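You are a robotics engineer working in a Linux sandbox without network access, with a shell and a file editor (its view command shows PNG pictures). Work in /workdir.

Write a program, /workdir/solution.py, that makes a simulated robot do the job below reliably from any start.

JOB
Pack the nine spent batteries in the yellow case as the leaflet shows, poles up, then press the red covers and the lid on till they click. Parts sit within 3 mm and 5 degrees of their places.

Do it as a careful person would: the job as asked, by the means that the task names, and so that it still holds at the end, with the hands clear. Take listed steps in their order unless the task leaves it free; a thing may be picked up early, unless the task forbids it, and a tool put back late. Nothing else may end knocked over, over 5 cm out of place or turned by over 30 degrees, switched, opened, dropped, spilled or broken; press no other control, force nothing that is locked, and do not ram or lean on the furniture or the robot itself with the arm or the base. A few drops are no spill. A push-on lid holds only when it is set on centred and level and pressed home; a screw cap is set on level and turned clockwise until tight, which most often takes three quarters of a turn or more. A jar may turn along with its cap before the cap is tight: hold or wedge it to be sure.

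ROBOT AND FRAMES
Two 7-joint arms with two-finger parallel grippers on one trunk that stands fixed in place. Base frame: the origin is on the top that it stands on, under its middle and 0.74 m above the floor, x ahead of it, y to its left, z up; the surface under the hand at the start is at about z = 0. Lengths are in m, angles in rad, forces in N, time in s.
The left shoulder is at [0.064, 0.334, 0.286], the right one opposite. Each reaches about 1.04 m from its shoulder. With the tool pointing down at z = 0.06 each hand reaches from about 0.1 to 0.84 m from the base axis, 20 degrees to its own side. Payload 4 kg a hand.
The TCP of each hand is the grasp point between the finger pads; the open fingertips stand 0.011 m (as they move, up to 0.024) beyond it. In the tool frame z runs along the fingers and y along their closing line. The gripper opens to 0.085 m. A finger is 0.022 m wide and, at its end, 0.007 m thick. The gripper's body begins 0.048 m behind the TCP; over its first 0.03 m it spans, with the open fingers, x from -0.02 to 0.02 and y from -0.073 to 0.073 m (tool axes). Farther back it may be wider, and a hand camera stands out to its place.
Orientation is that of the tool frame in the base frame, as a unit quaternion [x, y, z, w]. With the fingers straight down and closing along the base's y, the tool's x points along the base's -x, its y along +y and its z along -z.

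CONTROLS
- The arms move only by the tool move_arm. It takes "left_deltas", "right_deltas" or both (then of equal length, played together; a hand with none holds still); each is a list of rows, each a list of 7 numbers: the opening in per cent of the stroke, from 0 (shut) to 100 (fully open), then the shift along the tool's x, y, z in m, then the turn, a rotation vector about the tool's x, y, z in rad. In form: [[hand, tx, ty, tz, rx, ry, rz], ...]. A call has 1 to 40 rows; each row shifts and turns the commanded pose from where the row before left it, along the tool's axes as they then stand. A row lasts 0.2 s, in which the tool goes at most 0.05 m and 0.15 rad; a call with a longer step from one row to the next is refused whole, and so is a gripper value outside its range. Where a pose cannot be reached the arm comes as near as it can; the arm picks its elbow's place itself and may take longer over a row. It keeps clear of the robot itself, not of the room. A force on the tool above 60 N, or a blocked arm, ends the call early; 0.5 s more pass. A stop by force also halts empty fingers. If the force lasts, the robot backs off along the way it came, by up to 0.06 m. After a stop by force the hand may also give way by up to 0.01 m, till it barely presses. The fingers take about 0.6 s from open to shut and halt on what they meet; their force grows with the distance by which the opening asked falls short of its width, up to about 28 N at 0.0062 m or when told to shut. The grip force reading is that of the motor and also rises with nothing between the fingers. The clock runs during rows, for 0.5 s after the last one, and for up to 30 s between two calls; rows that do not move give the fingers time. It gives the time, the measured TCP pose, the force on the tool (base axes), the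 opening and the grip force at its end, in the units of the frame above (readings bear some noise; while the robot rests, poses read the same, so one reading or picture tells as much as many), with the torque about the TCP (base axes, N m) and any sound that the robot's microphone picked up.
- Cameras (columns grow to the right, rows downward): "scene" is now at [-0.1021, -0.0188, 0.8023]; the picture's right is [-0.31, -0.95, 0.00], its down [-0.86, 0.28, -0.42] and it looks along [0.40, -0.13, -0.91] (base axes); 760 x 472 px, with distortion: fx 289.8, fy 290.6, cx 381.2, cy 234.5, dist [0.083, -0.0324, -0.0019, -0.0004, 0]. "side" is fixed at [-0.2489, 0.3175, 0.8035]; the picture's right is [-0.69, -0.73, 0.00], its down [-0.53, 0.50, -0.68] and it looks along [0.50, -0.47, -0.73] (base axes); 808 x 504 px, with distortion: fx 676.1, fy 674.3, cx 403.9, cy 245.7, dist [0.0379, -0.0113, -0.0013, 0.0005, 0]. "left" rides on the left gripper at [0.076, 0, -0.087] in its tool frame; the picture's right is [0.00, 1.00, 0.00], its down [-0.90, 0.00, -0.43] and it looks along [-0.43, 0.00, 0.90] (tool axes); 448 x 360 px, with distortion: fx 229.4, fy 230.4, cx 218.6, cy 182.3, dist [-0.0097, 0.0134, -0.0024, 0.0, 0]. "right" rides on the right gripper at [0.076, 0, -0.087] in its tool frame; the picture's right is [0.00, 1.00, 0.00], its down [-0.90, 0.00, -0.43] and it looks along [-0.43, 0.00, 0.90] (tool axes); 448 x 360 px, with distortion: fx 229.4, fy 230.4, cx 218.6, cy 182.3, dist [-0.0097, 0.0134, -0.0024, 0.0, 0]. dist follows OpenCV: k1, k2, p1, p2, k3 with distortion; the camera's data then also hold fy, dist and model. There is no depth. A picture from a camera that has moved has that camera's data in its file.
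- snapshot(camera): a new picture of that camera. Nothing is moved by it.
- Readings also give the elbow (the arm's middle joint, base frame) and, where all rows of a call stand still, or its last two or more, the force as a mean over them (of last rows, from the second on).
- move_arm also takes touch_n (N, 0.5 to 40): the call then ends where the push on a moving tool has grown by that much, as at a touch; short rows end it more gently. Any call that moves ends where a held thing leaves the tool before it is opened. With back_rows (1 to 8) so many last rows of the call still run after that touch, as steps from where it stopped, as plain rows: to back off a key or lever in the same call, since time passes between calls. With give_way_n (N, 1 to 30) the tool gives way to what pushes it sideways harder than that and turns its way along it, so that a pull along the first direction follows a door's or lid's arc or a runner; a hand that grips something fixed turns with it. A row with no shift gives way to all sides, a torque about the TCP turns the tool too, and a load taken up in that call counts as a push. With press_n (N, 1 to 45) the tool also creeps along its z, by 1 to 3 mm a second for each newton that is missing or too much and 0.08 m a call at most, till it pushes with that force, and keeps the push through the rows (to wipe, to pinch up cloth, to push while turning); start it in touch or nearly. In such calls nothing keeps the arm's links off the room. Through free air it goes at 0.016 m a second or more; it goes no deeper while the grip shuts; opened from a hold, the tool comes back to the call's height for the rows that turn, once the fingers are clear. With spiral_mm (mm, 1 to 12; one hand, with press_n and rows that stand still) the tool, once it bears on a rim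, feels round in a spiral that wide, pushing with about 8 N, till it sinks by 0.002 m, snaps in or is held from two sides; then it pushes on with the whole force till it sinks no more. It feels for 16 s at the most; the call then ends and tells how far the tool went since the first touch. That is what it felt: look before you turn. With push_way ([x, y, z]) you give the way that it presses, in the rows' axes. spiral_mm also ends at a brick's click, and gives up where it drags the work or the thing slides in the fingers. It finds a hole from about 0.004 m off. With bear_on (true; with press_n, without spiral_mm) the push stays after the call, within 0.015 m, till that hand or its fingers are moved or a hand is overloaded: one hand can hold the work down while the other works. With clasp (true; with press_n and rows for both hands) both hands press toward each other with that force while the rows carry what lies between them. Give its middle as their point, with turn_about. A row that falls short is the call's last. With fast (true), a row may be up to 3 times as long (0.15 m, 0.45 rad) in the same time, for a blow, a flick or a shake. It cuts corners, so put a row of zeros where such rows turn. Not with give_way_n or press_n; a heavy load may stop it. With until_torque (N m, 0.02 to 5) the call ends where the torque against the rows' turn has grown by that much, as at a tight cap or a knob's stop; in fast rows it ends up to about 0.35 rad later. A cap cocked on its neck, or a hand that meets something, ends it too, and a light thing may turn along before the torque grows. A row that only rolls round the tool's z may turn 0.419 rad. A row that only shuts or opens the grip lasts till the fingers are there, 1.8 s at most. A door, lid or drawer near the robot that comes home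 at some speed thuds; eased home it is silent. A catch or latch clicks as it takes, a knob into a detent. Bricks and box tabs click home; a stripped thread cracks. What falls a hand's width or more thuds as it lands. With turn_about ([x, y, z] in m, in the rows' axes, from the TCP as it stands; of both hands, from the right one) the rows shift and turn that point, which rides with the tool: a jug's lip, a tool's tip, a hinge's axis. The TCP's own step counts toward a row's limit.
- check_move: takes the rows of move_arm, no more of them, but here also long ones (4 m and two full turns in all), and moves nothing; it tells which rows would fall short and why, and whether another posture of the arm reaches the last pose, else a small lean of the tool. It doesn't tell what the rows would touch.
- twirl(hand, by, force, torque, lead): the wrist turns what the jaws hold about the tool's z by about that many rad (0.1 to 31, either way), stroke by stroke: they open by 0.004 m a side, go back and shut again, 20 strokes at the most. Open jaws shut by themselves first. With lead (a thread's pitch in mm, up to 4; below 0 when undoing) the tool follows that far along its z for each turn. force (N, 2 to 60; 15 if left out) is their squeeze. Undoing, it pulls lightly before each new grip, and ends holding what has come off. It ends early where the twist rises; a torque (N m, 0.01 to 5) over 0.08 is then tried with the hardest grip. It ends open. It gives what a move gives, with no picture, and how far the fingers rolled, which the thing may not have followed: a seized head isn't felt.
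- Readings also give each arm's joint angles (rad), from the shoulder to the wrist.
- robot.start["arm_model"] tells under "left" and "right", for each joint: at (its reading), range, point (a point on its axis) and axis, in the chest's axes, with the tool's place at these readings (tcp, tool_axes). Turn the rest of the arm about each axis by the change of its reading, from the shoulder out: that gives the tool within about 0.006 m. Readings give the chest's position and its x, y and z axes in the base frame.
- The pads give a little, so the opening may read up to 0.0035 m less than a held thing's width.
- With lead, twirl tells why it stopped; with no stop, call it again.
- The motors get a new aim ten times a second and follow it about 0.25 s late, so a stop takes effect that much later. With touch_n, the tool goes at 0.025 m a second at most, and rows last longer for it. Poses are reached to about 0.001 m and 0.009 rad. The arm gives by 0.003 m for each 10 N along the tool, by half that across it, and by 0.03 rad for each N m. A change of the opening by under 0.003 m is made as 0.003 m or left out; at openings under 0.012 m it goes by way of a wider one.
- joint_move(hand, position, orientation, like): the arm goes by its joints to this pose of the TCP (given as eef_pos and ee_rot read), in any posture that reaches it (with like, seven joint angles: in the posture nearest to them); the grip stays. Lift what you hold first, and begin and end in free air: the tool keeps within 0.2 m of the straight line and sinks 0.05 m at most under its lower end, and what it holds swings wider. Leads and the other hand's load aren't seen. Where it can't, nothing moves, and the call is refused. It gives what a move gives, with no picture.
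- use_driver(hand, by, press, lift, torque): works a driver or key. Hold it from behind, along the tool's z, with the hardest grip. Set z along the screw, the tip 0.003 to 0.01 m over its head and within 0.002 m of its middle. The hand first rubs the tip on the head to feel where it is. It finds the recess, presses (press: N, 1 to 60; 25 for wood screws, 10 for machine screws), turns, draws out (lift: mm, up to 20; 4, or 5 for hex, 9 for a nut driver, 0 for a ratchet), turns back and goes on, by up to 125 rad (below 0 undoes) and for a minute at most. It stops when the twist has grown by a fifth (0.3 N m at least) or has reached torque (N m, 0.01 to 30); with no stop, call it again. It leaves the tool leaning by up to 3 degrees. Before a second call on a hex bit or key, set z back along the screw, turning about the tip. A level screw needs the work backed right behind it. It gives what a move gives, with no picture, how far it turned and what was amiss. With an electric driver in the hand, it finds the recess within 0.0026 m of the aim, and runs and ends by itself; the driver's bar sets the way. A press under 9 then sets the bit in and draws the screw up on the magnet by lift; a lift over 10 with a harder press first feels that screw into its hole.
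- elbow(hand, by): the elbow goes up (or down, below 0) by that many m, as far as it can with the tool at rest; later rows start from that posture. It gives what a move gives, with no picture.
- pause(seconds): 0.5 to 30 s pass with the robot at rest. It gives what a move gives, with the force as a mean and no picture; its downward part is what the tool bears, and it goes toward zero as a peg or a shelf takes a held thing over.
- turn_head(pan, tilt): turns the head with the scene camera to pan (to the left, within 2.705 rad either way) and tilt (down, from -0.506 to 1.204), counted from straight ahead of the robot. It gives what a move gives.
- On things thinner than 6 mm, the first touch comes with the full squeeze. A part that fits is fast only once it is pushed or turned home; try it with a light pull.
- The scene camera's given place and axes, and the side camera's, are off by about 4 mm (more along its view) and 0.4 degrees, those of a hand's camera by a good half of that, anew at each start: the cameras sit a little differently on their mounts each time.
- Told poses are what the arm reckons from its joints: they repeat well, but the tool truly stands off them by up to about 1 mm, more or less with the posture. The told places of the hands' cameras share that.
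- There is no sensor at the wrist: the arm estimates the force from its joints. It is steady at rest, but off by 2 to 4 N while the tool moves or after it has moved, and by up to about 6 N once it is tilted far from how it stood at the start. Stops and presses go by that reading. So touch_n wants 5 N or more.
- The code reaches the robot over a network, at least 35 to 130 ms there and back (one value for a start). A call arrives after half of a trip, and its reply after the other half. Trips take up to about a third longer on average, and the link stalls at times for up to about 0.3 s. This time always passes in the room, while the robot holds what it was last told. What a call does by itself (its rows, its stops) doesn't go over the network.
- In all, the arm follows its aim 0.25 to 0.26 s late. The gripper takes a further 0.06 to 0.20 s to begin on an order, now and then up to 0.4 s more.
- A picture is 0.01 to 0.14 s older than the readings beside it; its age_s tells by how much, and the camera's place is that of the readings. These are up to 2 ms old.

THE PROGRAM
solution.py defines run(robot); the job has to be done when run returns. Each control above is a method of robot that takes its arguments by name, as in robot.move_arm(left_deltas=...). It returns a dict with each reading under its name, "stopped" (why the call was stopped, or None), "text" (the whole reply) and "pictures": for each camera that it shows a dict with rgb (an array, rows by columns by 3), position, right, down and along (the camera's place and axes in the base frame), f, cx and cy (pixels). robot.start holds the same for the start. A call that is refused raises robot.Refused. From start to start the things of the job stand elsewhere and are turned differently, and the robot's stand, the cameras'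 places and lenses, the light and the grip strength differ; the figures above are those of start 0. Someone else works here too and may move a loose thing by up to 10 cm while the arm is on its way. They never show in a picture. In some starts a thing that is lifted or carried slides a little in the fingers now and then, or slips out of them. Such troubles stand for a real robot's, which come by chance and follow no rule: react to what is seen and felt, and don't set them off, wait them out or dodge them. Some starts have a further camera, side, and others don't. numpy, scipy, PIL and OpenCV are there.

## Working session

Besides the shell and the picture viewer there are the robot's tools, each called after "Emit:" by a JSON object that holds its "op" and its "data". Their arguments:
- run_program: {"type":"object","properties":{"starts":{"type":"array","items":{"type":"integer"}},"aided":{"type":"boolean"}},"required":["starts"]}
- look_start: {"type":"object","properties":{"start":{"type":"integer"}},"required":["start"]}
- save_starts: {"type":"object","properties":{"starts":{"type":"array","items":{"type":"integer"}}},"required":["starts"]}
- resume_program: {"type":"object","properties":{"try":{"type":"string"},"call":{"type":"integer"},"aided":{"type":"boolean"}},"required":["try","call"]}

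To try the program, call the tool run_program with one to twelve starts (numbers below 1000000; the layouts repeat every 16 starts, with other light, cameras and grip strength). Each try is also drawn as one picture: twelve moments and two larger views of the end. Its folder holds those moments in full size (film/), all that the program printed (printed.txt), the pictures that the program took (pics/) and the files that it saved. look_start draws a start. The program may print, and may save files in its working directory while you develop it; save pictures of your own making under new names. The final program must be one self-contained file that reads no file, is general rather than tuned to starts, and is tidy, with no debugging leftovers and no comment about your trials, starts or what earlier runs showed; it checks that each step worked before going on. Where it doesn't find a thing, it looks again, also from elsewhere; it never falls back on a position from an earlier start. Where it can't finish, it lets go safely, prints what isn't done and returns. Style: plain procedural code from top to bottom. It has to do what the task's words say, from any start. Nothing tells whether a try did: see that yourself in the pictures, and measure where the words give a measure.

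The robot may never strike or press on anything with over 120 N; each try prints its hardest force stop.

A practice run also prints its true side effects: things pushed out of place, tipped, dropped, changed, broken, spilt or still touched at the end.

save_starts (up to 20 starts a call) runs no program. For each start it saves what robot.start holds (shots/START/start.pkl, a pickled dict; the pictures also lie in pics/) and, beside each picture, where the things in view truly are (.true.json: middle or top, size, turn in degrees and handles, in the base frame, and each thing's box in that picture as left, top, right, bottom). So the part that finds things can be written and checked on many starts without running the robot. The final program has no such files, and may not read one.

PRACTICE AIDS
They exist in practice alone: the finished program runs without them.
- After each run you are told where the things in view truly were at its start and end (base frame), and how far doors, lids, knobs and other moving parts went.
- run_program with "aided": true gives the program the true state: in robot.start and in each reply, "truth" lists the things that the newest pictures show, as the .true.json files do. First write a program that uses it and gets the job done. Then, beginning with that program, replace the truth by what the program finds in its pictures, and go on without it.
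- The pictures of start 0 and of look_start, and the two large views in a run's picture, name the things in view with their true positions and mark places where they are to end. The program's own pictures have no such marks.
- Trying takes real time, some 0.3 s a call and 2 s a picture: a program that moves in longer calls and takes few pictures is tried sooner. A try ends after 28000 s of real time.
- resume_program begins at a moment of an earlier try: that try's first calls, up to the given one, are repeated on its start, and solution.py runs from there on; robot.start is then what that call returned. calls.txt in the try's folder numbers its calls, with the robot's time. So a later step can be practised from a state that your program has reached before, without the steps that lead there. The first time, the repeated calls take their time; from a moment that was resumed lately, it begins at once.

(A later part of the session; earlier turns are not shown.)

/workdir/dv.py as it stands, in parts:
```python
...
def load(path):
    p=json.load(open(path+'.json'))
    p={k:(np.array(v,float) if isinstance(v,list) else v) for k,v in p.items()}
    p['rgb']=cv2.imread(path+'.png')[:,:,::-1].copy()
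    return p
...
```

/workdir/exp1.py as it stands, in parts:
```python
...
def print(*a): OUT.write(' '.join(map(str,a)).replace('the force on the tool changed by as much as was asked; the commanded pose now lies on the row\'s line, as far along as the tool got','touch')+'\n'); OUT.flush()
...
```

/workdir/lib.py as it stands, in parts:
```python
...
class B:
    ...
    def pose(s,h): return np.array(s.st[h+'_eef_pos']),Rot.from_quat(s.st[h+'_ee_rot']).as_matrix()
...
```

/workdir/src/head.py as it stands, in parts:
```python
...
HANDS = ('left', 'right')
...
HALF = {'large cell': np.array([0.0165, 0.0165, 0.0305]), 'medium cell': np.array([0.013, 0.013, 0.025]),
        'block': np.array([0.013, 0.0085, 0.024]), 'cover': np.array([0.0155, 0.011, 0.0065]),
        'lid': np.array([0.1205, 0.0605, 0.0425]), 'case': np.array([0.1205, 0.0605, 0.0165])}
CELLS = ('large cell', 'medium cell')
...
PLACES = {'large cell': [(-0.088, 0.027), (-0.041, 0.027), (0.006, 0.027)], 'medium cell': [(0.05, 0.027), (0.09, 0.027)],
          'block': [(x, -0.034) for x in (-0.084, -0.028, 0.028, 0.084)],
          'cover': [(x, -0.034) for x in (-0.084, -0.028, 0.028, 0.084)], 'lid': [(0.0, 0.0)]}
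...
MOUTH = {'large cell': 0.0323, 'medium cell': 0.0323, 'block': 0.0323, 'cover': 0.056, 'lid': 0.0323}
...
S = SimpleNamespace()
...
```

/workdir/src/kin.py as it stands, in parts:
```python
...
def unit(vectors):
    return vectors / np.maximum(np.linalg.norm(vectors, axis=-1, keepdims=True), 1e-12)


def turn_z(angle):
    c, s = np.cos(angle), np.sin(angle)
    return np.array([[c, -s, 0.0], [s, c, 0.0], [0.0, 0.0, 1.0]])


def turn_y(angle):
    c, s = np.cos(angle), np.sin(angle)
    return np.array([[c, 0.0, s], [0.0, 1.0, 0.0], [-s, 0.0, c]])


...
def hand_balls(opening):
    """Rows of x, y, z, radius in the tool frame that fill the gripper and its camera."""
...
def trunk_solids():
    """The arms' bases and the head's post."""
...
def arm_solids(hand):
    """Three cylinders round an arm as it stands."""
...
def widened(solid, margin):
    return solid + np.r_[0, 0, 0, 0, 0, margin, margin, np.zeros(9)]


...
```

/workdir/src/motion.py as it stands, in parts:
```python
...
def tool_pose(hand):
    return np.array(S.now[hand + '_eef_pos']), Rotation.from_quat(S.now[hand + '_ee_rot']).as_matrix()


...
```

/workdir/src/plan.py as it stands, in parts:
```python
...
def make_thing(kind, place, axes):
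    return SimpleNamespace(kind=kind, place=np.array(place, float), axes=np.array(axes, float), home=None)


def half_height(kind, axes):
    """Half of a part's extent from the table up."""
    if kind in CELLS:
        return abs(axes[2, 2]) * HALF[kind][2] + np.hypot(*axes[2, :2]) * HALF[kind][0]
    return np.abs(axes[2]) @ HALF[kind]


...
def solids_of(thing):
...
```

```bash
cd /workdir; cat > src/sight.py <<'E'
# ---------------------------------------------------------------- pictures

def ramp(values, low, high):
    return np.clip((values - low) / (high - low), 0, 1)


def blurred(image, sigma):
    return cv2.GaussianBlur(image, (0, 0), sigma)


def colour_maps(rgb):
    """How much each pixel looks like each colour, judged against the wood of the table."""
    soft = blurred(rgb, 0.7) + 6
    r, b, light = np.log(soft[..., 0] / soft[..., 1]), np.log(soft[..., 2] / soft[..., 1]), soft.mean(2)
    brown = (r > 0.1) & (r < 0.5) & (b < -0.17) & (b > -0.6)
    if brown.mean() > 0.02:
        r, b = r - np.median(r[brown]) + 0.27, b - np.median(b[brown]) - 0.34
    wood = ramp(np.hypot(r - 0.27, b + 0.34), 0.25, 0.15)
    level = np.median(light[brown]) if brown.any() else np.median(light)
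    sums = blurred(cv2.resize(np.dstack([wood * light, wood]), None, fx=0.125, fy=0.125, interpolation=cv2.INTER_AREA), 3)
    shade = light / cv2.resize((sums[..., 0] + 0.01 * level) / (sums[..., 1] + 0.01), light.shape[::-1])
    grey = ramp(np.hypot(r, b - 0.03), 0.32, 0.18)
    disc = cv2.getStructuringElement(cv2.MORPH_ELLIPSE, (19, 19))
    return {'wood': wood, 'red': ramp(r, 0.5, 0.75) * ramp(b, -0.55, -0.35),
            'yellow': ramp(b, -0.55, -0.75) * ramp(r, -0.1, 0.05) * ramp(r, 0.6, 0.45),
            'blue': ramp(b - 0.5 * r, 0.15, 0.3), 'green': ramp(-r - 0.3 * b, 0.12, 0.3) * ramp(b, -0.1, -0.3),
            'silver': grey * ramp(shade, 0.6, 0.9), 'white': grey * ramp(shade, 1.3, 1.7),
            'slate': grey * ramp(shade, 1.1, 0.8), 'dark': ramp(shade, 0.95, 0.7),
            'spot': grey * ramp(light / cv2.morphologyEx(light, cv2.MORPH_OPEN, disc), 1.25, 1.7),
            'hole': ramp(cv2.morphologyEx(light, cv2.MORPH_CLOSE, np.ones((61, 61), np.uint8)) / light, 1.2, 1.6)}


def make_view(camera, picture):
    """A picture freed from the lens's distortion, with its colours and the camera's told pose."""
    lens = np.array([[picture['f'], 0, picture['cx']], [0, picture.get('fy', picture['f']), picture['cy']], [0, 0, 1]], float)
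    size = picture['rgb'].shape[1::-1]
    u, v = cv2.initUndistortRectifyMap(lens, np.array(picture.get('dist', np.zeros(5)), float), None, lens, size, cv2.CV_32FC1)
    rgb = cv2.remap(picture['rgb'], u, v, cv2.INTER_CUBIC, borderMode=cv2.BORDER_REPLICATE).astype(np.float32)
    axes = Rotation.from_matrix(np.stack([picture['right'], picture['down'], picture['along']], 1)).as_matrix()
    view = SimpleNamespace(camera=camera, lens=lens, rgb=rgb, colour=colour_maps(rgb), told=(np.array(picture['position'], float), axes),
                           framed=(u > 1) & (v > 1) & (u < size[0] - 2) & (v < size[1] - 2))
    set_mount(view)
    return view


def set_mount(view):
    """Corrects the told pose of the camera by what is known of its mount."""
    place, axes = view.told
    error = S.mount[view.camera]
    view.place, view.axes = place + axes @ error[:3], axes @ Rotation.from_rotvec(error[3:]).as_matrix()


def project(view, points):
    local = (points - view.place) @ view.axes
    return local[..., :2] / np.maximum(local[..., 2:], 0.001) * np.diag(view.lens)[:2] + view.lens[:2, 2]


def at_height(view, pixels, height):
    """Where the rays through pixels meet a level plane."""
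    flat = (np.asarray(pixels) - view.lens[:2, 2]) / np.diag(view.lens)[:2]
    rays = flat @ view.axes[:, :2].T + view.axes[:, 2]
    return view.place + rays * (height - view.place[2]) / np.minimum(rays[..., 2:], -0.001)


def sample(image, pixels):
    """The image's values at rows of pixels; zero outside it."""
    grid = np.clip(pixels, -9, 9999).astype(np.float32).reshape(-1, pixels.shape[-2], 2)
    return cv2.remap(image.astype(np.float32, copy=False), grid, None, cv2.INTER_LINEAR).reshape(pixels.shape[:-1] + image.shape[2:])
E
cat > dev.py <<'E'
import pickle,json,glob,sys,time
for f in ('head','kin','plan','motion','sight'): exec(open(f'/workdir/src/{f}.py').read())
np.set_printoptions(precision=3,suppress=True,linewidth=200)
NAMES={'large round battery':'large cell','medium round battery':'medium cell','block battery':'block','pole cover':'cover','battery case lid':'lid','battery case':'case'}
S.mount={c:np.zeros(6) for c in('left','right','scene')}
def openlog(run):
    LOG,st=pickle.load(open(f'/workdir/runs/{run}/log.pkl','rb'))
    S.arm={h:{k:np.array(v,float) for k,v in m.items()} for h,m in st['arm_model'].items()};S.chest=np.array(st['chest position'])
    return LOG,st
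def tile(ims,cols,out='v/a.png'):
    ims=list(ims)
    while len(ims)%cols: ims.append(ims[0]*0)
    cv2.imwrite(out,np.vstack([np.hstack(ims[i:i+cols]) for i in range(0,len(ims),cols)]).clip(0,255).astype(np.uint8)[:,:,::-1])
PAL={'wood':(120,80,30),'red':(255,0,0),'yellow':(255,255,0),'blue':(0,0,255),'green':(0,255,0),'silver':(120,120,120),'white':(135,135,135),'slate':(0,60,90),'spot':(255,0,255)}
def classes(v): return sum(v.colour[k][...,None]*np.array(c) for k,c in PAL.items())
E
cat > t1.py <<'E'
exec(open('dev.py').read())
ims=[]
X,Y=np.meshgrid(np.arange(.95,-.2,-.004),np.arange(.6,-1.,-.004),indexing='ij'); P=np.dstack([X,Y,0*X])
for run in('011_start1','011_start3','011_start14','011_start9'):
    LOG,st=openlog(run)
    for i in(0,1):
        v=make_view('scene',LOG[i][2]); px=project(v,P)
        ims+= [sample(v.rgb,px),sample(classes(v),px)]
tile(ims,4)
E
python3 t1.py
```

```text
(no output)
```

View /workdir/v/a.png

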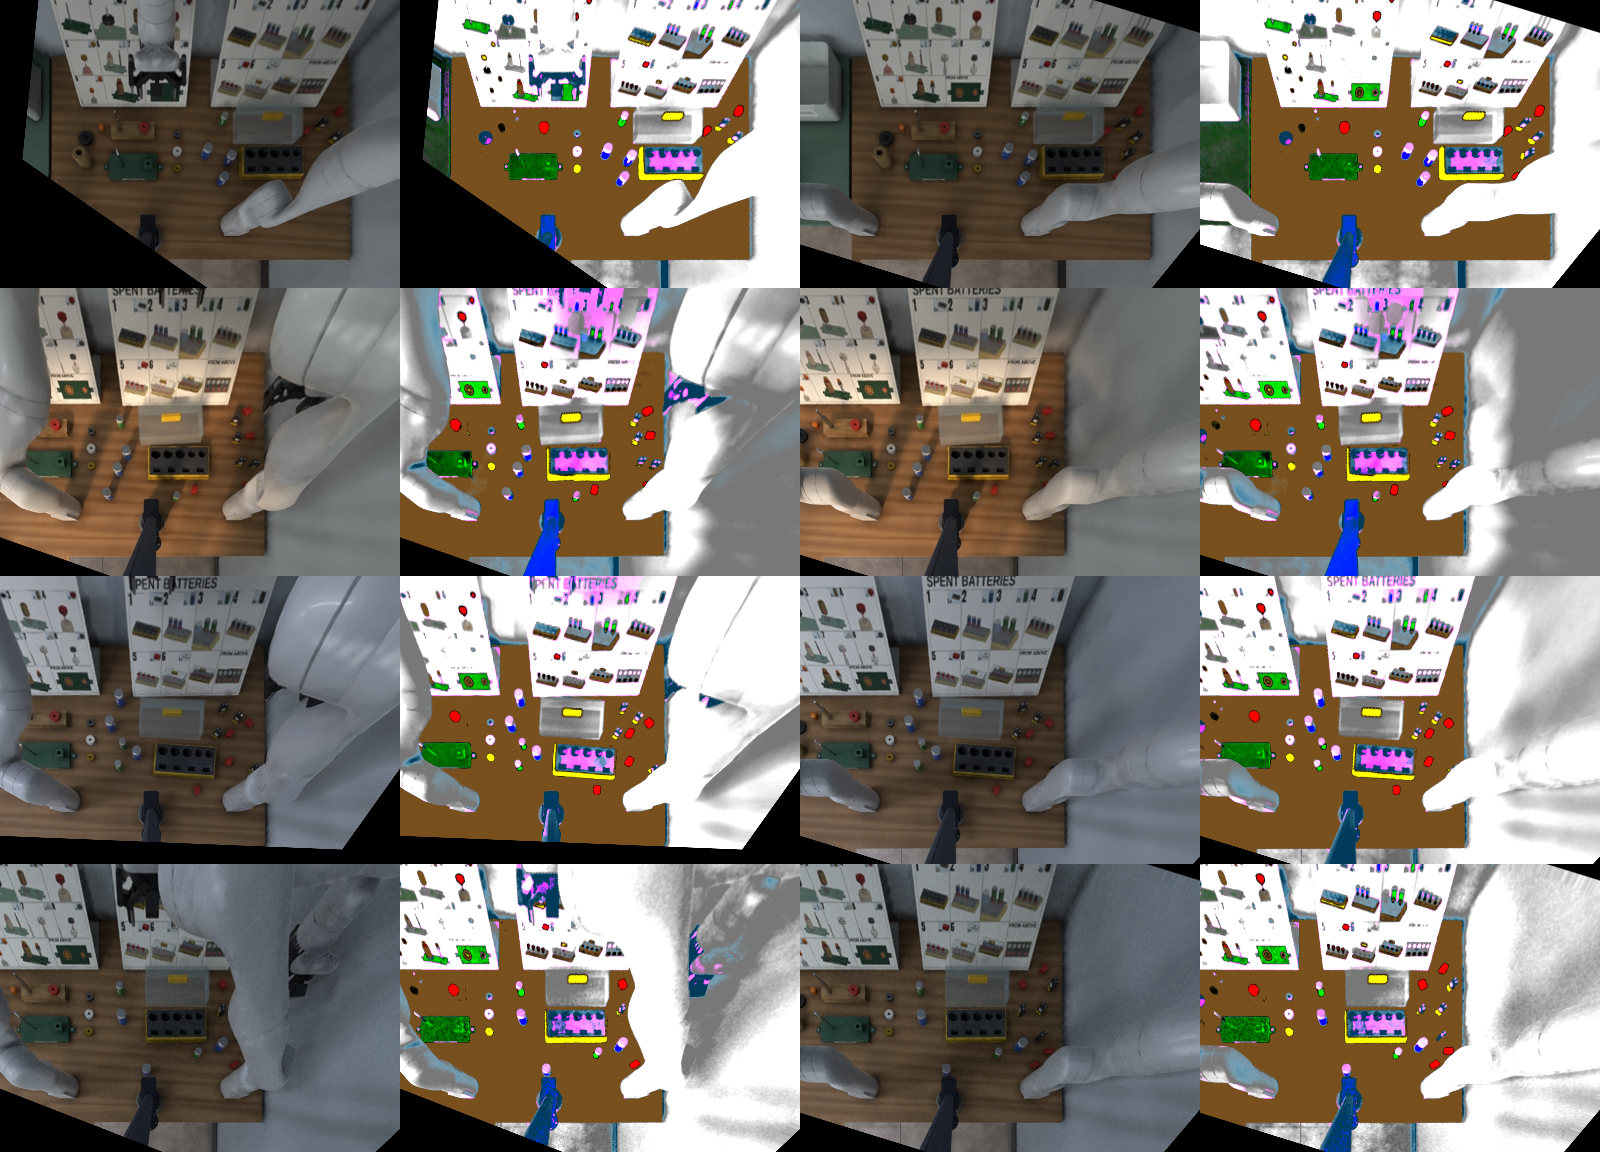

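```bash
cd /workdir; cat >> src/sight.py <<'E'


def paint(mask, view, points):
    """Marks the outline of those points that lie before the camera."""
    ahead = points[(points - view.place) @ view.axes[:, 2] > 0.02]
    if len(ahead) > 2:
        cv2.fillConvexPoly(mask, cv2.convexHull(np.round(project(view, ahead)).astype(np.int32)), 1)


def paint_solids(mask, view, solids):
    round_about = np.array([turn_z(angle)[:, 0] for angle in np.arange(12) * np.pi / 6])
    lattice = np.array(list(product((-1, 1), np.linspace(-1, 1, 5), np.linspace(-1, 1, 5))))
    for solid in solids:
        points = (lattice[:, None] * solid[3:6] + solid[6] * round_about).reshape(-1, 3)
        paint(mask, view, points @ solid[7:].reshape(3, 3).T + solid[:3])
    return mask


def paint_hand(mask, view, place, axes, opening):
    balls = hand_balls(opening)
    centres = place + balls[:, :3] @ axes.T
    for pixel, depth, radius in zip(project(view, centres), (centres - view.place) @ view.axes[:, 2], balls[:, 3]):
        if depth > radius + 0.008:
            cv2.circle(mask, tuple(np.round(pixel).astype(int).tolist()), int(view.lens[0, 0] * radius / depth) + 5, 1, -1)
    return mask


def hide_robot(view):
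    """Notes where the robot and the leaflets stand in the picture."""
    arms = [solid for hand in HANDS if hand != view.camera for solid in arm_solids(hand)]
    view.hidden = paint_solids((~view.framed).astype(np.uint8), view, trunk_solids() + arms + S.leaflets)
    if view.camera in HANDS:
        paint_hand(view.hidden, view, *tool_pose(view.camera), S.now[view.camera + '_width'])


# ---------------------------------------------------------------- what the things look like

def circle(radius, x=0.0, y=0.0, corners=24):
    angles = np.arange(corners) * 2 * np.pi / corners
    return np.c_[x + radius * np.cos(angles), y + radius * np.sin(angles)]


def rectangle(half_x, half_y, x=0.0, y=0.0):
    return np.array([(1, 1), (-1, 1), (-1, -1), (1, -1)]) * [half_x, half_y] + [x, y]


def level_face(outline, z, colour):
    return np.c_[outline, np.full(len(outline), z)], colour


def drum(outline, levels, bands, bottom, top):
    """The faces of an upright body: corners and colour of each. A band's colours take turns round it."""
    rings = [level_face(outline, z, None)[0] for z in levels]
    return [(rings[0][::-1], bottom), (rings[-1], top)] + [
        (np.array([low[i - 1], low[i], high[i], high[i - 1]]), colours[i % len(colours)])
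        for low, high, colours in zip(rings, rings[1:], bands) for i in range(len(outline))]


def faces_of(kind):
    x, y, z = HALF[kind]
    if kind in CELLS:
        return drum(circle(x), [-z, 0.53 * z, z - 0.0015], [[KEY_COLOUR[kind]], ['silver']], 'silver', 'silver')
    if kind == 'block':
        return (drum(rectangle(x, y), [-z, -0.012, z - 0.003], [['dark', 'yellow'], ['dark']], 'slate', 'slate')
                + [level_face(circle(0.0035, side * 0.0064, 0, 8), z - 0.0005, 'spot') for side in (-1, 1)])
    if kind == 'cover':
        return drum(rectangle(x, y), [-z, z], [['red']], 'red', 'red')
    if kind == 'lid':
        return drum(rectangle(0.035, 0.008), [z - 0.02, z], [['yellow']], 'yellow', 'yellow')
    top = MOUTH['block'] - z
    return ([level_face(rectangle(0.1135, 0.0535), top, 'slate')] + drum(rectangle(x, y), [-z, 0], [['yellow']], None, None)[2:]
            + [level_face(circle(HALF[cell][0] + 0.001, *place), top, 'hole') for cell in CELLS for place in PLACES[cell]]
            + [level_face(rectangle(0.0138, 0.0093, *place), top, 'hole') for place in PLACES['block']])


def make_model(kind):
    """Points along the edges of a thing's faces and points on them, in its own frame, with their colours."""
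    faces = [(corners, colour, np.cross(corners, np.roll(corners, -1, 0)).sum(0) / 2) for corners, colour in faces_of(kind)]
    across = {(*end, *start): face for face in faces for start, end in zip(face[0], np.roll(face[0], -1, 0))}
    spacing = 0.005 if kind == 'case' else 0.002
    weights = np.array([np.linalg.norm(area) * {'spot': 6, 'hole': 2}.get(colour, 1) for _, colour, area in faces])
    rng, edges, patches = np.random.default_rng(0), [], []
    for (corners, colour, area), count in zip(faces, np.ceil(140 * weights / weights.sum()).astype(int)):
        for start, end in zip(corners, np.roll(corners, -1, 0)):
            neighbour = across.get((*start, *end))
            beyond = neighbour[2] if neighbour and neighbour[1] == colour else -area
            steps = int(np.ceil(np.linalg.norm(end - start) / spacing))
            if kind != 'case' or colour != 'yellow':
                edges += [(start + (i + 0.5) / steps * (end - start), (end - start) / steps, unit(area), beyond, colour) for i in range(steps)]
        for along, out in zip((np.arange(count) + rng.random()) / count * len(corners), rng.uniform(0.1, 0.8, count) ** 0.5):
            rim = corners[int(along) - 1] + along % 1 * (corners[int(along)] - corners[int(along) - 1])
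            patches.append((corners.mean(0) + out * (rim - corners.mean(0)), unit(area), colour))
    return SimpleNamespace(edges=[np.array(column) for column in zip(*edges)], patches=[np.array(column) for column in zip(*patches)])


def colour_at(view, colours, pixels):
    """How well the picture shows each row's colour at that row's pixels."""
    shown = np.zeros(pixels.shape[:-1], np.float32)
    for colour in set(colours):
        shown[colours == colour] = sample(view.colour[colour], pixels[colours == colour])
    return shown


def colour_match(view, kind, places, axes, hidden):
    """For each pose, how well the picture's colours fit a thing there, and how much of it is in sight."""
    points, normals, colours = S.models[kind].patches
    eyes = np.einsum('mi,mij->mj', view.place - places, axes)
    weights = np.maximum(unit(eyes[None] - points[:, None]) @ normals[:, :, None], 0)[..., 0]
    pixels = project(view, (points @ axes.transpose(0, 2, 1) + places[:, None]).transpose(1, 0, 2))
    seen = weights * sample(1 - hidden, pixels)
    return (seen * colour_at(view, colours, pixels)).sum(0) / (seen.sum(0) + 0.05 * weights.sum(0)), seen.sum(0) / weights.sum(0)


# ---------------------------------------------------------------- fitting edges

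def twists(pivot, shifts, turns):
    """Rows of shift and turn about the base frame's origin, for shifts along and turns about the given axes."""
    return np.array([(*shift, 0, 0, 0) for shift in shifts] + [(*np.cross(pivot, turn), *turn) for turn in turns])


def twist_thing(thing, twist):
    thing.place = thing.place + twist[:3] + np.cross(twist[3:], thing.place)
    thing.axes = Rotation.from_rotvec(twist[3:]).as_matrix() @ thing.axes


def edge_profiles(view, thing, freedoms, reach, hidden):
    """For each edge point in sight: how much of an edge lies at each half pixel across it, and how each freedom moves it."""
    points, tangents, normals, beyond, colours = S.models[thing.kind].edges
    eyes = unit((view.place - thing.place) @ thing.axes - points)
    points, tangents = points @ thing.axes.T + thing.place, tangents @ thing.axes.T
    pixels = project(view, points)
    along = project(view, points + tangents) - pixels
    used = ((eyes * normals).sum(1) > 0) & ((eyes * beyond).sum(1) <= 0) & (sample(1 - hidden, pixels) > 0.9)
    if used.sum() < 8:
        return np.zeros((0, 4 * reach + 1)), np.zeros((0, len(freedoms))), np.zeros(0)
    points, pixels, along, colours = points[used], pixels[used], along[used], colours[used]
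    outward = unit(along)[:, ::-1] * [-1, 1]
    grid = pixels[:, None] + np.arange(-2 * reach - 3, 2 * reach + 4)[:, None] / 2 * outward[:, None]
    rgb = sum(sample(view.rgb, grid + side * unit(along)[:, None]) for side in (-0.8, 0, 0.8)) / 3
    step = rgb[:, 4:-2] + rgb[:, 5:-1] - rgb[:, 2:-4] - rgb[:, 1:-5]
    contrast = np.linalg.norm(step - 0.5 * step.mean(2, keepdims=True), axis=2) / (rgb.mean((1, 2))[:, None] + 20)
    shown = colour_at(view, colours, grid)
    gate = cv2.blur(shown[:, :-6] * (1 - 0.7 * shown[:, 6:]), (3, 1))
    moved = points + 1e-5 * (freedoms[:, None, :3] + np.cross(freedoms[:, None, 3:], points))
    slopes = ((project(view, moved) - pixels) * outward).sum(2).T * 1e5
    return np.minimum(1.5 * gate, 1) * contrast / (contrast + 0.12), slopes, np.minimum(np.linalg.norm(along, axis=1), 3) / 3


def best_step(profiles, slopes, weights, spread):
    """The step within about spread that lays the model's edges best on the picture's, and the mean edge found then."""
    middle, rows = profiles.shape[1] // 2, np.arange(len(profiles))
    padded = np.pad(profiles, ((0, 0), (1, 1)))

    def found(steps):
        return padded[rows, np.clip(np.round(2 * steps @ slopes.T).astype(int) + middle + 1, 0, 2 * middle + 2)] @ weights

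    rng = np.random.default_rng(0)
    best = np.zeros((1, len(spread)))
    for scale in (1, 0.7, 0.5, 0.3, 0.2, 0.1):
        tries = np.vstack([best, best[rng.integers(len(best), size=300)] + scale * spread * rng.normal(size=(300, len(spread)))])
        best = tries[np.argsort(0.3 * ((tries / spread) ** 2).sum(1) - found(tries))[:8]]
    step, offsets = best[0], np.arange(-middle, middle + 1) / 2
    for _ in range(6):
        near = profiles ** 6 * np.exp(-0.5 * (offsets - (slopes @ step)[:, None]) ** 2 / 1.2 ** 2) + 1e-12
        peak = near @ offsets / near.sum(1)
        trust = weights * near.max(1) ** (1 / 3) / (1 + ((peak - slopes @ step) / 0.6) ** 2) / 0.7 ** 2
        step = np.linalg.solve(slopes.T * trust @ slopes + np.diag(spread ** -2.0), slopes.T @ (trust * peak))
    return step, found(step[None])[0] / (weights.sum() + 2)


def fit(view, thing, freedoms, spread, hidden, reaches=(6, 3)):
    """Moves a thing within its freedoms till its edges lie on the picture's; tells how well they do."""
    match = 0.0
    for reach in reaches:
        profiles, slopes, weights = edge_profiles(view, thing, freedoms, reach, hidden)
        if not len(profiles):
            return 0.0
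        step, match = best_step(profiles, slopes, weights, np.array(spread))
        twist_thing(thing, step @ freedoms)
    return match


def on_table(thing):
    """The freedoms of a thing that rests on a level top."""
    return twists(thing.place, np.eye(3)[:2], np.eye(3)[2:])


def calibrate(views):
    """Fits the case and the mounts of the hands' cameras to all the views at once."""
    spread = np.array([0.006, 0.006, 0.02] + ([0.003] * 3 + [0.005] * 3) * 2)
    for reach in (10, 5, 3, 3):
        measured = []
        for view in views:
            set_mount(view)
            freedoms = np.zeros((15, 6))
            freedoms[:3] = on_table(S.case)
            freedoms[3 + 6 * HANDS.index(view.camera):][:6] = -twists(view.place, view.axes.T, view.axes.T)
            measured.append(edge_profiles(view, S.case, freedoms, reach, view.hidden))
        step, match = best_step(*map(np.concatenate, zip(*measured)), spread)
        twist_thing(S.case, step[:3] @ on_table(S.case))
        for hand, change in zip(HANDS, step[3:].reshape(2, 6)):
            S.mount[hand] = S.mount[hand] + change
    return match
E
cat >> src/head.py <<'E'
KEY_COLOUR = {'large cell': 'blue', 'medium cell': 'green', 'block': 'slate', 'cover': 'red', 'lid': 'yellow', 'case': 'slate'}
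E
cat >> dev.py <<'E'
S.models={k:make_model(k) for k in HALF}; S.leaflets=[]
def tthing(t): 
    th=make_thing(NAMES[t['name']],t['centre'],turn_z(np.radians(t['yaw'])))
    if t['foot_top_z'][0]<.002: th.place[2]=HALF[th.kind][2]
    return th
def getview(e):
    S.now=e[3]; v=make_view(e[0],e[2]); hide_robot(v); v.truth=[tthing(t) for t in e[4] if t['name'] in NAMES]; v.tag=e[1]; return v
def draw(v,things,sc=2,crop=None,mask=True):
    im=cv2.resize((255*(v.rgb/255)**.8*(1-.3*v.hidden[...,None]*mask)).astype(np.uint8),None,fx=sc,fy=sc,interpolation=cv2.INTER_CUBIC)
    for th in things:
        points, tangents, normals, beyond, colours = S.models[th.kind].edges
        eyes = unit((v.place - th.place) @ th.axes - points); u=((eyes * normals).sum(1) > 0) & ((eyes * beyond).sum(1) <= 0)
        for p in project(v,points[u]@th.axes.T+th.place): 
            if abs(p).max()<2000: cv2.circle(im,tuple(np.round(((p+.5)*sc-.5)*8).astype(int).tolist()),5,(0,255,255),-1,cv2.LINE_AA,3)
    if crop: im=im[int(crop[1]*sc):int(crop[3]*sc),int(crop[0]*sc):int(crop[2]*sc)].copy()
    cv2.putText(im,v.tag,(3,14),0,.5,(255,255,0),1)
    return im
def calib(LOG):
    S.mount={c:np.zeros(6) for c in('left','right','scene')}
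    V=[]
    for h in HANDS:
        c=[e for e in LOG if e[0]==h and e[1].split()[0] in('left','hover','calib') and e[1]!='left lid' and any(t['name']=='battery case' for t in e[4])]
        V+=[getview(e) for e in c[::max(1,len(c)//8)]]
    if not V: return V,0
    S.case=[t for t in V[0].truth if t.kind=='case'][0]
    for v in V: paint_solids(v.hidden,v,[widened(s,.002) for t in v.truth if t.kind!='case' for s in solids_of(t)])
    return V,calibrate(V)
E
cat > t2.py <<'E'
exec(open('dev.py').read())
for run in('011_start1','011_start2','011_start3','011_start5','011_start9','011_start14'):
    LOG,st=openlog(run); t=time.time(); V,m=calib(LOG)
    print(run,len(V),round(m,2),S.case.place*1e3,np.degrees(np.arctan2(S.case.axes[1,0],S.case.axes[0,0])).round(2),S.mount['left']*1e3,S.mount['right']*1e3,round(time.time()-t,1))
    out=[]
    for v in V:
        set_mount(v); th=make_thing('case',S.case.place,S.case.axes); m=fit(v,th,on_table(th),[.002,.002,.01],v.hidden); out.append(f"{v.camera[0]}{m:.2f}{np.round((th.place-S.case.place)[:2]*1e3,1)}")
    print('   ',' '.join(out))
tile([draw(v,[S.case],1.3) for v in V[:9]],3)
E
python3 t2.py
```

```text
011_start1 9 0.66 [ 302.145 -478.98    16.5  ] -89.39 [0. 0. 0. 0. 0. 0.] [-2.57  -0.476 -0.878 -5.275  2.873  2.432] 0.3
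    r0.73[ 0.3 -0.2] r0.74[-0.   0.1] r0.00[0. 0.] r0.67[-0.6  0. ] r0.44[3.3 0.4] r0.82[-0.   0.1] r0.00[0. 0.] r0.80[0.5 0.6] r0.76[-0.1  2.2]
011_start2 27 0.69 [ 300.35  -149.689   16.5  ] -93.34 [-0.137  1.307 -0.213  3.341 -4.101  2.614] [-1.468  2.316  2.349 -0.074 -6.051  4.121] 0.9
    l0.67[ 0.1 -0.4] l0.79[-0.1 -0.1] l0.81[-0.4 -0.5] l0.78[0.1 0.1] l0.58[1.  0.2] l0.71[ 0.4 -0.2] l0.70[ 0.6 -0.1] l0.86[-0.2  1. ] l0.83[0.2 0.2] l0.85[-0.1 -0.2] l0.00[0. 0.] l0.81[-0.2 -0.8] l0.81[-0.7  0.2] r0.00[0. 0.] r0.62[-0.   1.1] r0.32[-2.2  0.2] r0.68[-0.4  0.2] r0.59[ 0.3 -1.7] r0.64[-0.1  0.2] r0.48[-0.7  2.1] r0.74[ 0. -0.] r0.00[0. 0.] r0.69[0.1 0.1] r0.52[0.4 2. ] r0.65[0.2 0.1] r0.00[0. 0.] r0.77[0.2 0.1]
011_start3 24 0.68 [ 239.009 -104.248   16.5  ] -90.04 [ 0.15   0.075 -3.995 -2.045 -0.473 -2.518] [-0.767 -0.806  4.12  -0.95  -3.101  5.959] 0.8
    l0.58[ 0.8 -0.2] l0.73[-0.7 -0. ] l0.66[-0.2  0.9] l0.67[-0.8  0.6] l0.00[0. 0.] l0.00[-0.5  1.6] l0.78[-0.5  0.3] l0.76[0.1 0.4] l0.73[-0.2 -1. ] r0.00[0. 0.] r0.73[-0.2  0.5] r0.80[ 0.5 -2.9] r0.72[-0.3 -0.3] r0.70[-0.5 -2.3] r0.65[-0.   0.2] r0.00[0. 0.] r0.77[ 0.2 -0. ] r0.43[-1.2 -0.1] r0.77[ 0.2 -0.1] r0.00[0. 0.] r0.58[0.1 0.3] r0.00[0. 0.] r0.62[0.7 0.4] r0.74[-0.6 -0.2]
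011_start5 27 0.66 [ 241.946 -100.199   16.5  ] -88.1 [ 1.375  0.331 -3.914 -2.279  0.004  1.675] [-1.909 -2.62   3.664 -0.04   1.963  2.844] 0.9
    l0.53[ 1.1 -0.1] l0.79[-0.2 -0.3] l0.73[-0.2  0.7] l0.64[ 0.5 -0.6] l0.74[-0.3  1. ] l0.76[ 0.3 -0.3] l0.00[0. 0.] l0.74[0.1 0.1] l0.75[-0.6  0.8] l0.84[0.4 0.6] l0.82[ 0.1 -0.8] l0.80[ 0.4 -0.4] l0.83[0.2 0.1] l0.83[-0.   0.5] r0.68[ 0.7 -1.1] r0.65[-0.4 -0.4] r0.57[-0.2 -0.7] r0.69[-0.5  0.3] r0.22[-2.3 -0.1] r0.65[-0.2 -0.4] r0.49[-0.6 -1.7] r0.63[-0.3  0.4] r0.56[-0.8  1.5] r0.80[0.1 0.2] r0.00[0. 0.] r0.81[0.1 0.3] r0.75[-1.2  0.1]
011_start9 27 0.73 [ 299.992 -103.534   16.5  ] -89.32 [ 0.657  0.493  0.475 -5.998  0.905 -3.479] [-1.717 -0.138 -0.301 -1.714  1.177  1.963] 0.9
    l0.80[ 0.3 -0.1] l0.81[-0.1  0.2] l0.68[0.2 0.2] l0.70[-0.2 -0.1] l0.00[0. 0.] l0.66[-0.   0.3] l0.63[-0.   0.5] l0.73[0.2 0.1] l0.78[-0.4 -0.6] l0.83[-0.1  0.3] l0.00[0. 0.] l0.73[-0.3  0.1] l0.00[0. 0.] l0.82[0.1 0.1] r0.75[-0.3  0.3] r0.72[-0.  -0.6] r0.00[0. 0.] r0.75[ 0.  -0.6] r0.57[ 0.5 -0.2] r0.75[-0.  -0.1] r0.44[-0.2 -0.6] r0.84[ 0. -0.] r0.00[0. 0.] r0.85[ 0.4 -0.9] r0.00[0. 0.] r0.83[0.1 0.1] r0.81[-1.3 -0.4]
011_start14 18 0.75 [ 210.923 -130.407   16.5  ] -94.42 [-0.345 -0.838  1.373 -3.337  0.266  5.261] [-0.786 -1.475 -3.535 -0.651  2.211 -0.489] 0.6
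    l0.00[0. 0.] l0.72[ 0.  -0.5] l0.75[-0.  -0.3] l0.71[ 0.1 -0. ] l0.69[0.1 0.1] l0.70[-0.1  0.3] l0.81[-0.3  0.2] l0.78[0.1 0.1] l0.78[0.3 0.1] l0.81[0.1 0.6] r0.65[-0.5  0.5] r0.74[ 0.  -0.1] r0.67[0.5 0.1] r0.80[-0.1  0.2] r0.67[0.  0.5] r0.85[ 0.  -0.1] r0.00[0. 0.] r0.80[0.1 0.1]
```

View /workdir/v/a.png

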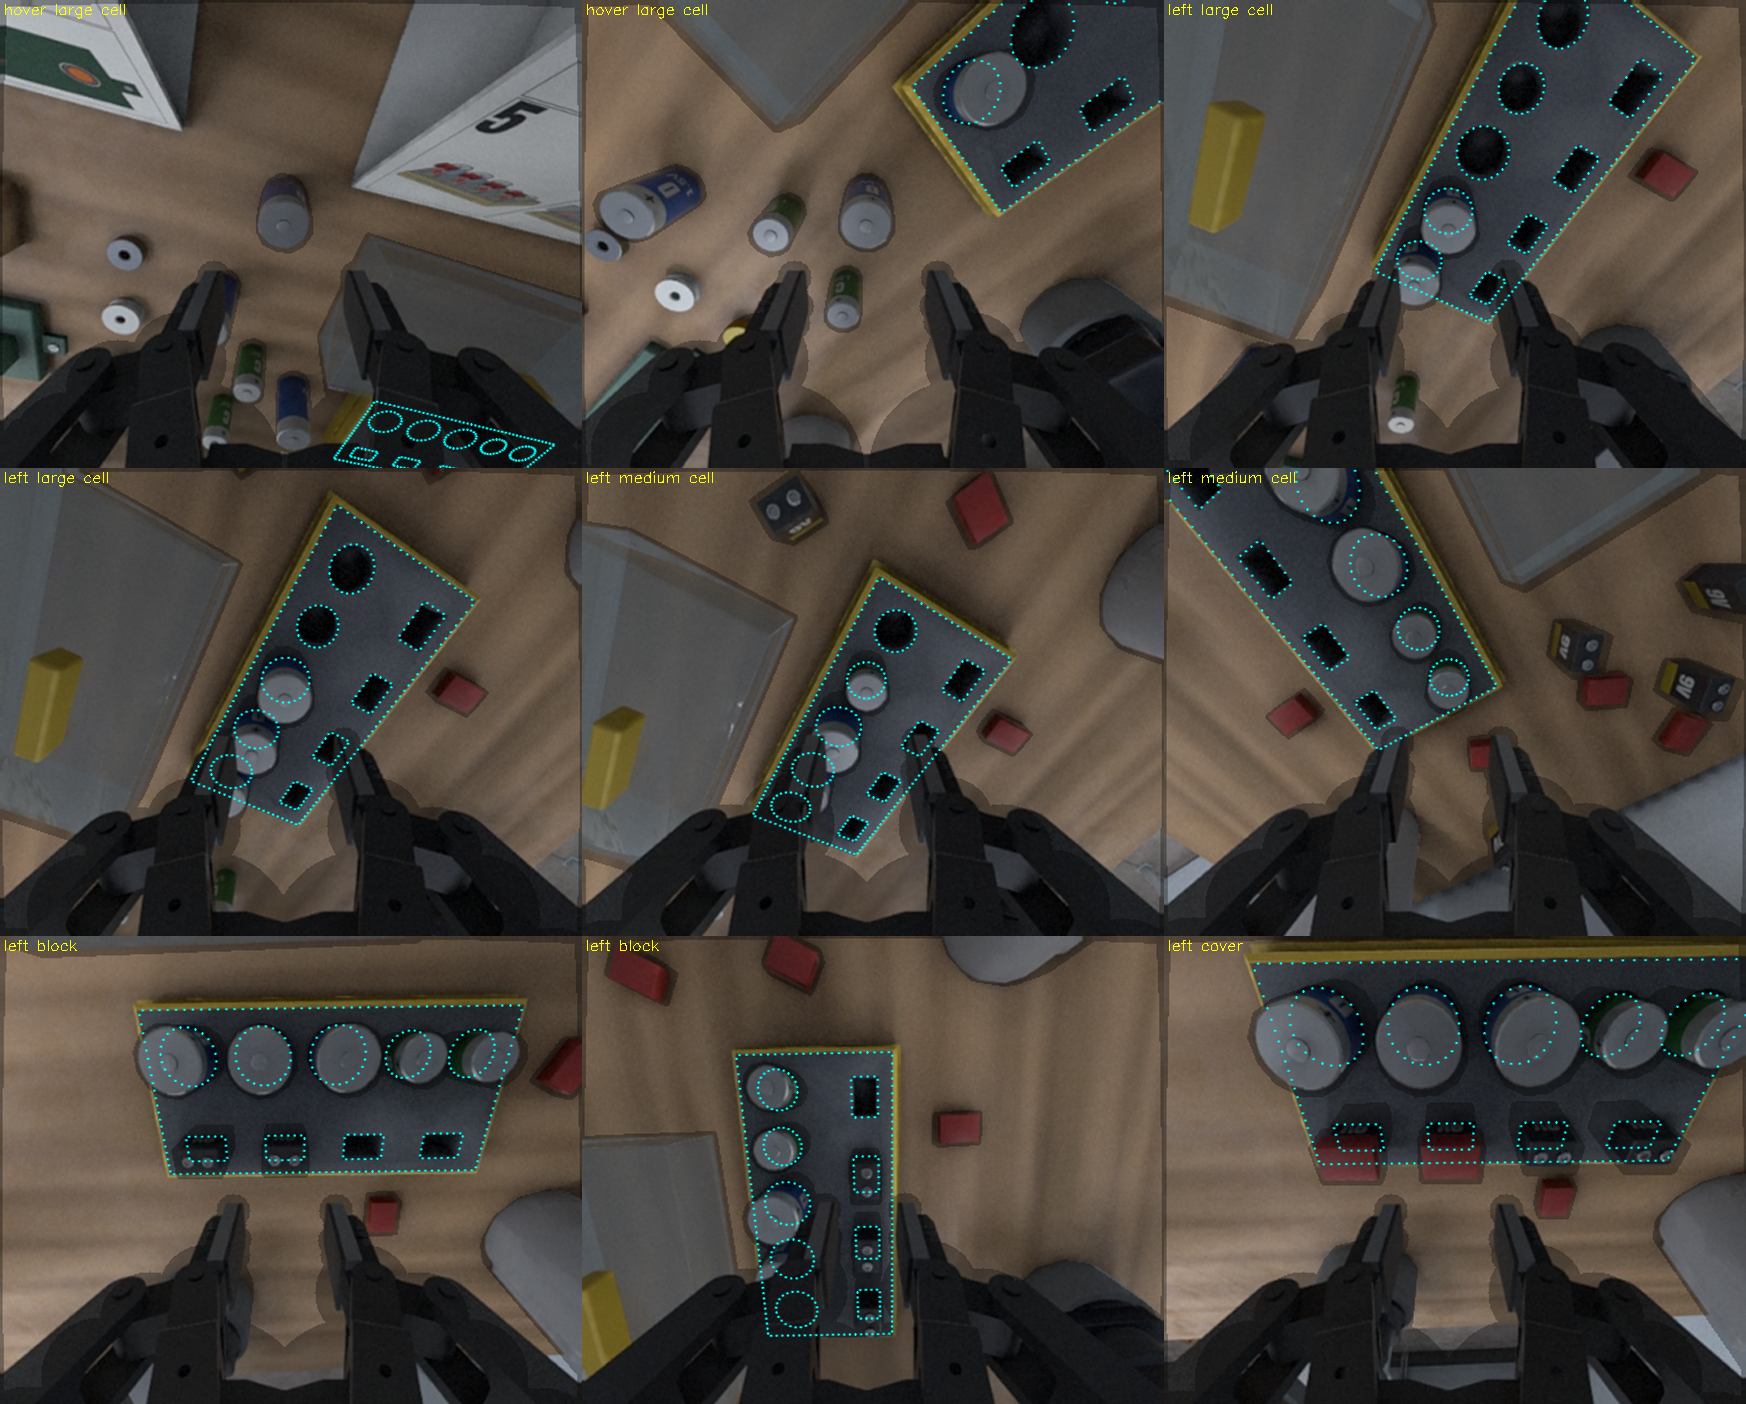

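```bash
cd /workdir; cat > src/find.py <<'E'
# ---------------------------------------------------------------- finding things

def rests(kind):
    """The ways in which a thing can rest on a level top, upright first."""
    tips = [np.eye(3), turn_y(np.pi), turn_y(np.pi / 2), turn_y(np.pi / 2) @ turn_z(np.pi / 2)]
    return tips[:1 if kind in ('case', 'lid') else 3 if kind in CELLS else 4]


def blobs(view, kind, hidden):
    """The middle pixels of the patches that have a thing's colour and about its size."""
    mask = cv2.morphologyEx(((view.colour[KEY_COLOUR[kind]] > 0.5) & (hidden == 0)).astype(np.uint8), cv2.MORPH_OPEN, np.ones((2, 2), np.uint8))
    _, _, stats, middles = cv2.connectedComponentsWithStats(mask)
    distance = np.linalg.norm(at_height(view, middles[1:], HALF[kind][2]) - view.place, axis=1)
    area = stats[1:, 4] * (distance / view.lens[0, 0]) ** 2
    least, most = (0.004, 0.06) if kind == 'case' else (0.00004, 0.004)
    return middles[1:][(area > least) & (area < most) & (stats[1:, 4] > 10) & (distance < (SIGHT if view.camera in HANDS else 1.5))]


def judge(view, thing, hidden, spread=(0.003, 0.003, 0.08)):
    """Fits a resting thing to the picture and notes how well its edges and its colours agree with it."""
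    edges = fit(view, thing, on_table(thing), spread, hidden)
    colours, sight = colour_match(view, thing.kind, thing.place[None], thing.axes[None], hidden)
    thing.match, thing.sight = edges * colours[0], sight[0]
    thing.dev = edges, colours[0]
    return thing.match


def locate(view, kind, pixel, rest, floor, hidden):
    """The thing that best explains a patch, resting in the given way."""
    height = floor + half_height(kind, rest)
    place, yaw = at_height(view, pixel, height + (0.0325 if kind == 'lid' else 0)) * [1, 1, 0] + [0, 0, height], 0.0
    turns = np.zeros(1) if kind in CELLS and abs(rest[2, 2]) > 0.5 else np.arange(-12, 12) * np.pi / 12
    for step in np.array([1, 0.4]) * (0.02 if kind == 'case' else 0.007):
        tries = np.array(list(product(step * np.arange(-2, 3), step * np.arange(-2, 3), yaw + turns)))
        places, axes = place + tries * [1, 1, 0], Rotation.from_rotvec(tries * [0, 0, 1]).as_matrix() @ rest
        colours, sight = colour_match(view, kind, places, axes, hidden)
        best = np.argmax(colours * (sight + 1))
        place, yaw, turns = places[best], tries[best, 2], turns[abs(turns) < 0.6] / 3
    thing = make_thing(kind, place, axes[best])
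    judge(view, thing, hidden)
    return thing
E
echo "SIGHT = 0.45" >> src/head.py
sed -i "s/'motion','sight')/'motion','sight','find')/" dev.py
cat > t3.py <<'E'
exec(open('dev.py').read())
rows=[];t0=time.time();n=0
for run in('011_start1','011_start2','011_start3','011_start5','011_start9','011_start14'):
    LOG,st=openlog(run); calib(LOG)
    for i,e in enumerate(LOG):
        if e[0]=='scene' or e[1].split()[0] not in('hover','left'): continue
        v=getview(e); n+=1
        hid=paint_solids(v.hidden.copy(),v,[widened(s,.004) for s in solids_of(S.case)]+[widened(s,.003) for t in v.truth if t.place[2]>HALF[t.kind][2]+.002 for s in solids_of(t)])
        for kind in PLACES:
            got=[]
            for px in blobs(v,kind,hid):
                th=locate(v,kind,px,np.eye(3),0,hid)
                c=[t for t in v.truth if t.kind==kind and np.linalg.norm(t.place-th.place)<.012]
                err=np.r_[(th.place-c[0].place)[:2]*1e3,0 if kind in CELLS else (np.degrees(np.arctan2(*(c[0].axes.T@th.axes)[[1,0],0]))+90)%180-90] if c else np.full(3,np.nan)
                rows.append((run,i,kind,bool(c),th.match,*th.dev,th.sight,np.linalg.norm(th.place-v.place),*err,th)); got+=c
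            for t in v.truth:
                if t.kind==kind and not any(t is g for g in got) and t.place[2]<HALF[kind][2]+.002 and np.linalg.norm(t.place-v.place)<SIGHT:
                    cm,si=colour_match(v,kind,t.place[None],t.axes[None],hid)
                    if si[0]>.8: rows.append((run,i,kind,None,0,0,cm[0],si[0],np.linalg.norm(t.place-v.place),0,0,0,t))
print(n,time.time()-t0); pickle.dump(rows,open('v/rows.pkl','wb'))
for kind in PLACES:
    R=[r for r in rows if r[2]==kind and r[7]>.8]
    T=np.array([r[4:12] for r in R if r[3]]);F=np.array([r[4:12] for r in R if r[3] is False]).reshape(-1,8)
    print(kind,len(T),'missed',sum(r[3] is None for r in R),'match',np.percentile(T[:,0],[2,10,25,50,90]),'edge',np.percentile(T[:,1],[10,50]),'col',np.percentile(T[:,2],[10,50]),'err',np.percentile(np.hypot(T[:,5],T[:,6]),[50,90,98]),np.percentile(abs(T[:,7]),[50,90,98]),'\n   false',len(F),np.sort(F[:,0])[::-1][:12])
E
python3 t3.py
```

```text
165 31.054574251174927
large cell 23 missed 11 match [0.271 0.299 0.355 0.421 0.524] edge [0.469 0.53 ] col [0.646 0.775] err [1.222 2.536 3.255] [0. 0. 0.] 
   false 1 [0.032]
medium cell 29 missed 9 match [0.214 0.3   0.379 0.456 0.544] edge [0.422 0.551] col [0.712 0.798] err [1.171 2.236 3.456] [0. 0. 0.] 
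   false 61 [0.154 0.142 0.14  0.132 0.126 0.126 0.124 0.123 0.123 0.122 0.12  0.115]
block 60 missed 4 match [0.141 0.313 0.384 0.468 0.539] edge [0.405 0.582] col [0.71  0.811] err [0.849 2.088 6.258] [ 0.728  3.827 80.364] 
   false 301 [0.255 0.204 0.204 0.201 0.2   0.189 0.187 0.186 0.186 0.184 0.178 0.177]
cover 157 missed 1 match [0.217 0.352 0.495 0.623 0.717] edge [0.47 0.69] col [0.763 0.904] err [0.972 2.275 5.451] [ 0.725  6.166 60.861] 
   false 75 [0.436 0.356 0.156 0.143 0.092 0.088 0.085 0.083 0.083 0.081 0.08  0.076]
lid 15 missed 15 match [0.162 0.324 0.492 0.585 0.665] edge [0.436 0.643] col [0.73  0.911] err [1.691 3.1   5.794] [0.633 3.805 7.147] 
   false 64 [0.045 0.036 0.034 0.033 0.028 0.027 0.027 0.015 0.013 0.012 0.012 0.012]
```

```bash
cd /workdir; cat > t4.py <<'E'
exec(open('dev.py').read())
rows=pickle.load(open('v/rows.pkl','rb'))
sel=[]
for kind in PLACES:
    R=[r for r in rows if r[2]==kind and r[7]>.8]
    sel+=sorted([r for r in R if r[3]],key=lambda r:r[4])[:6]+sorted([r for r in R if r[3] is False],key=lambda r:-r[4])[:3]+[r for r in R if r[3] is None][::2][:3]
ims={}
for run in sorted({r[0] for r in sel}):
    LOG,st=openlog(run); calib(LOG)
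    for k,r in enumerate(sel):
        if r[0]!=run: continue
        v=getview(LOG[r[1]]); th=r[-1]; v.tag=''
        c=project(v,th.place+[0,0,.03*(th.kind=='lid')]); w=v.lens[0,0]*(.06 if th.kind=='lid' else .04)/np.linalg.norm(th.place-v.place)*1.15
        im=draw(v,[th],3); im=cv2.resize(cv2.getRectSubPix(im,(int(6*w),int(6*w)),tuple((c*3+1).tolist())),(230,230))
        cv2.putText(im,f'{r[3]} e{r[5]:.2f} c{r[6]:.2f} d{r[8]:.2f}',(3,14),0,.5,(255,255,0),1); ims[k]=im
tile([ims[k] for k in sorted(ims)],8)
E
python3 t4.py
```

```text
(no output)
```

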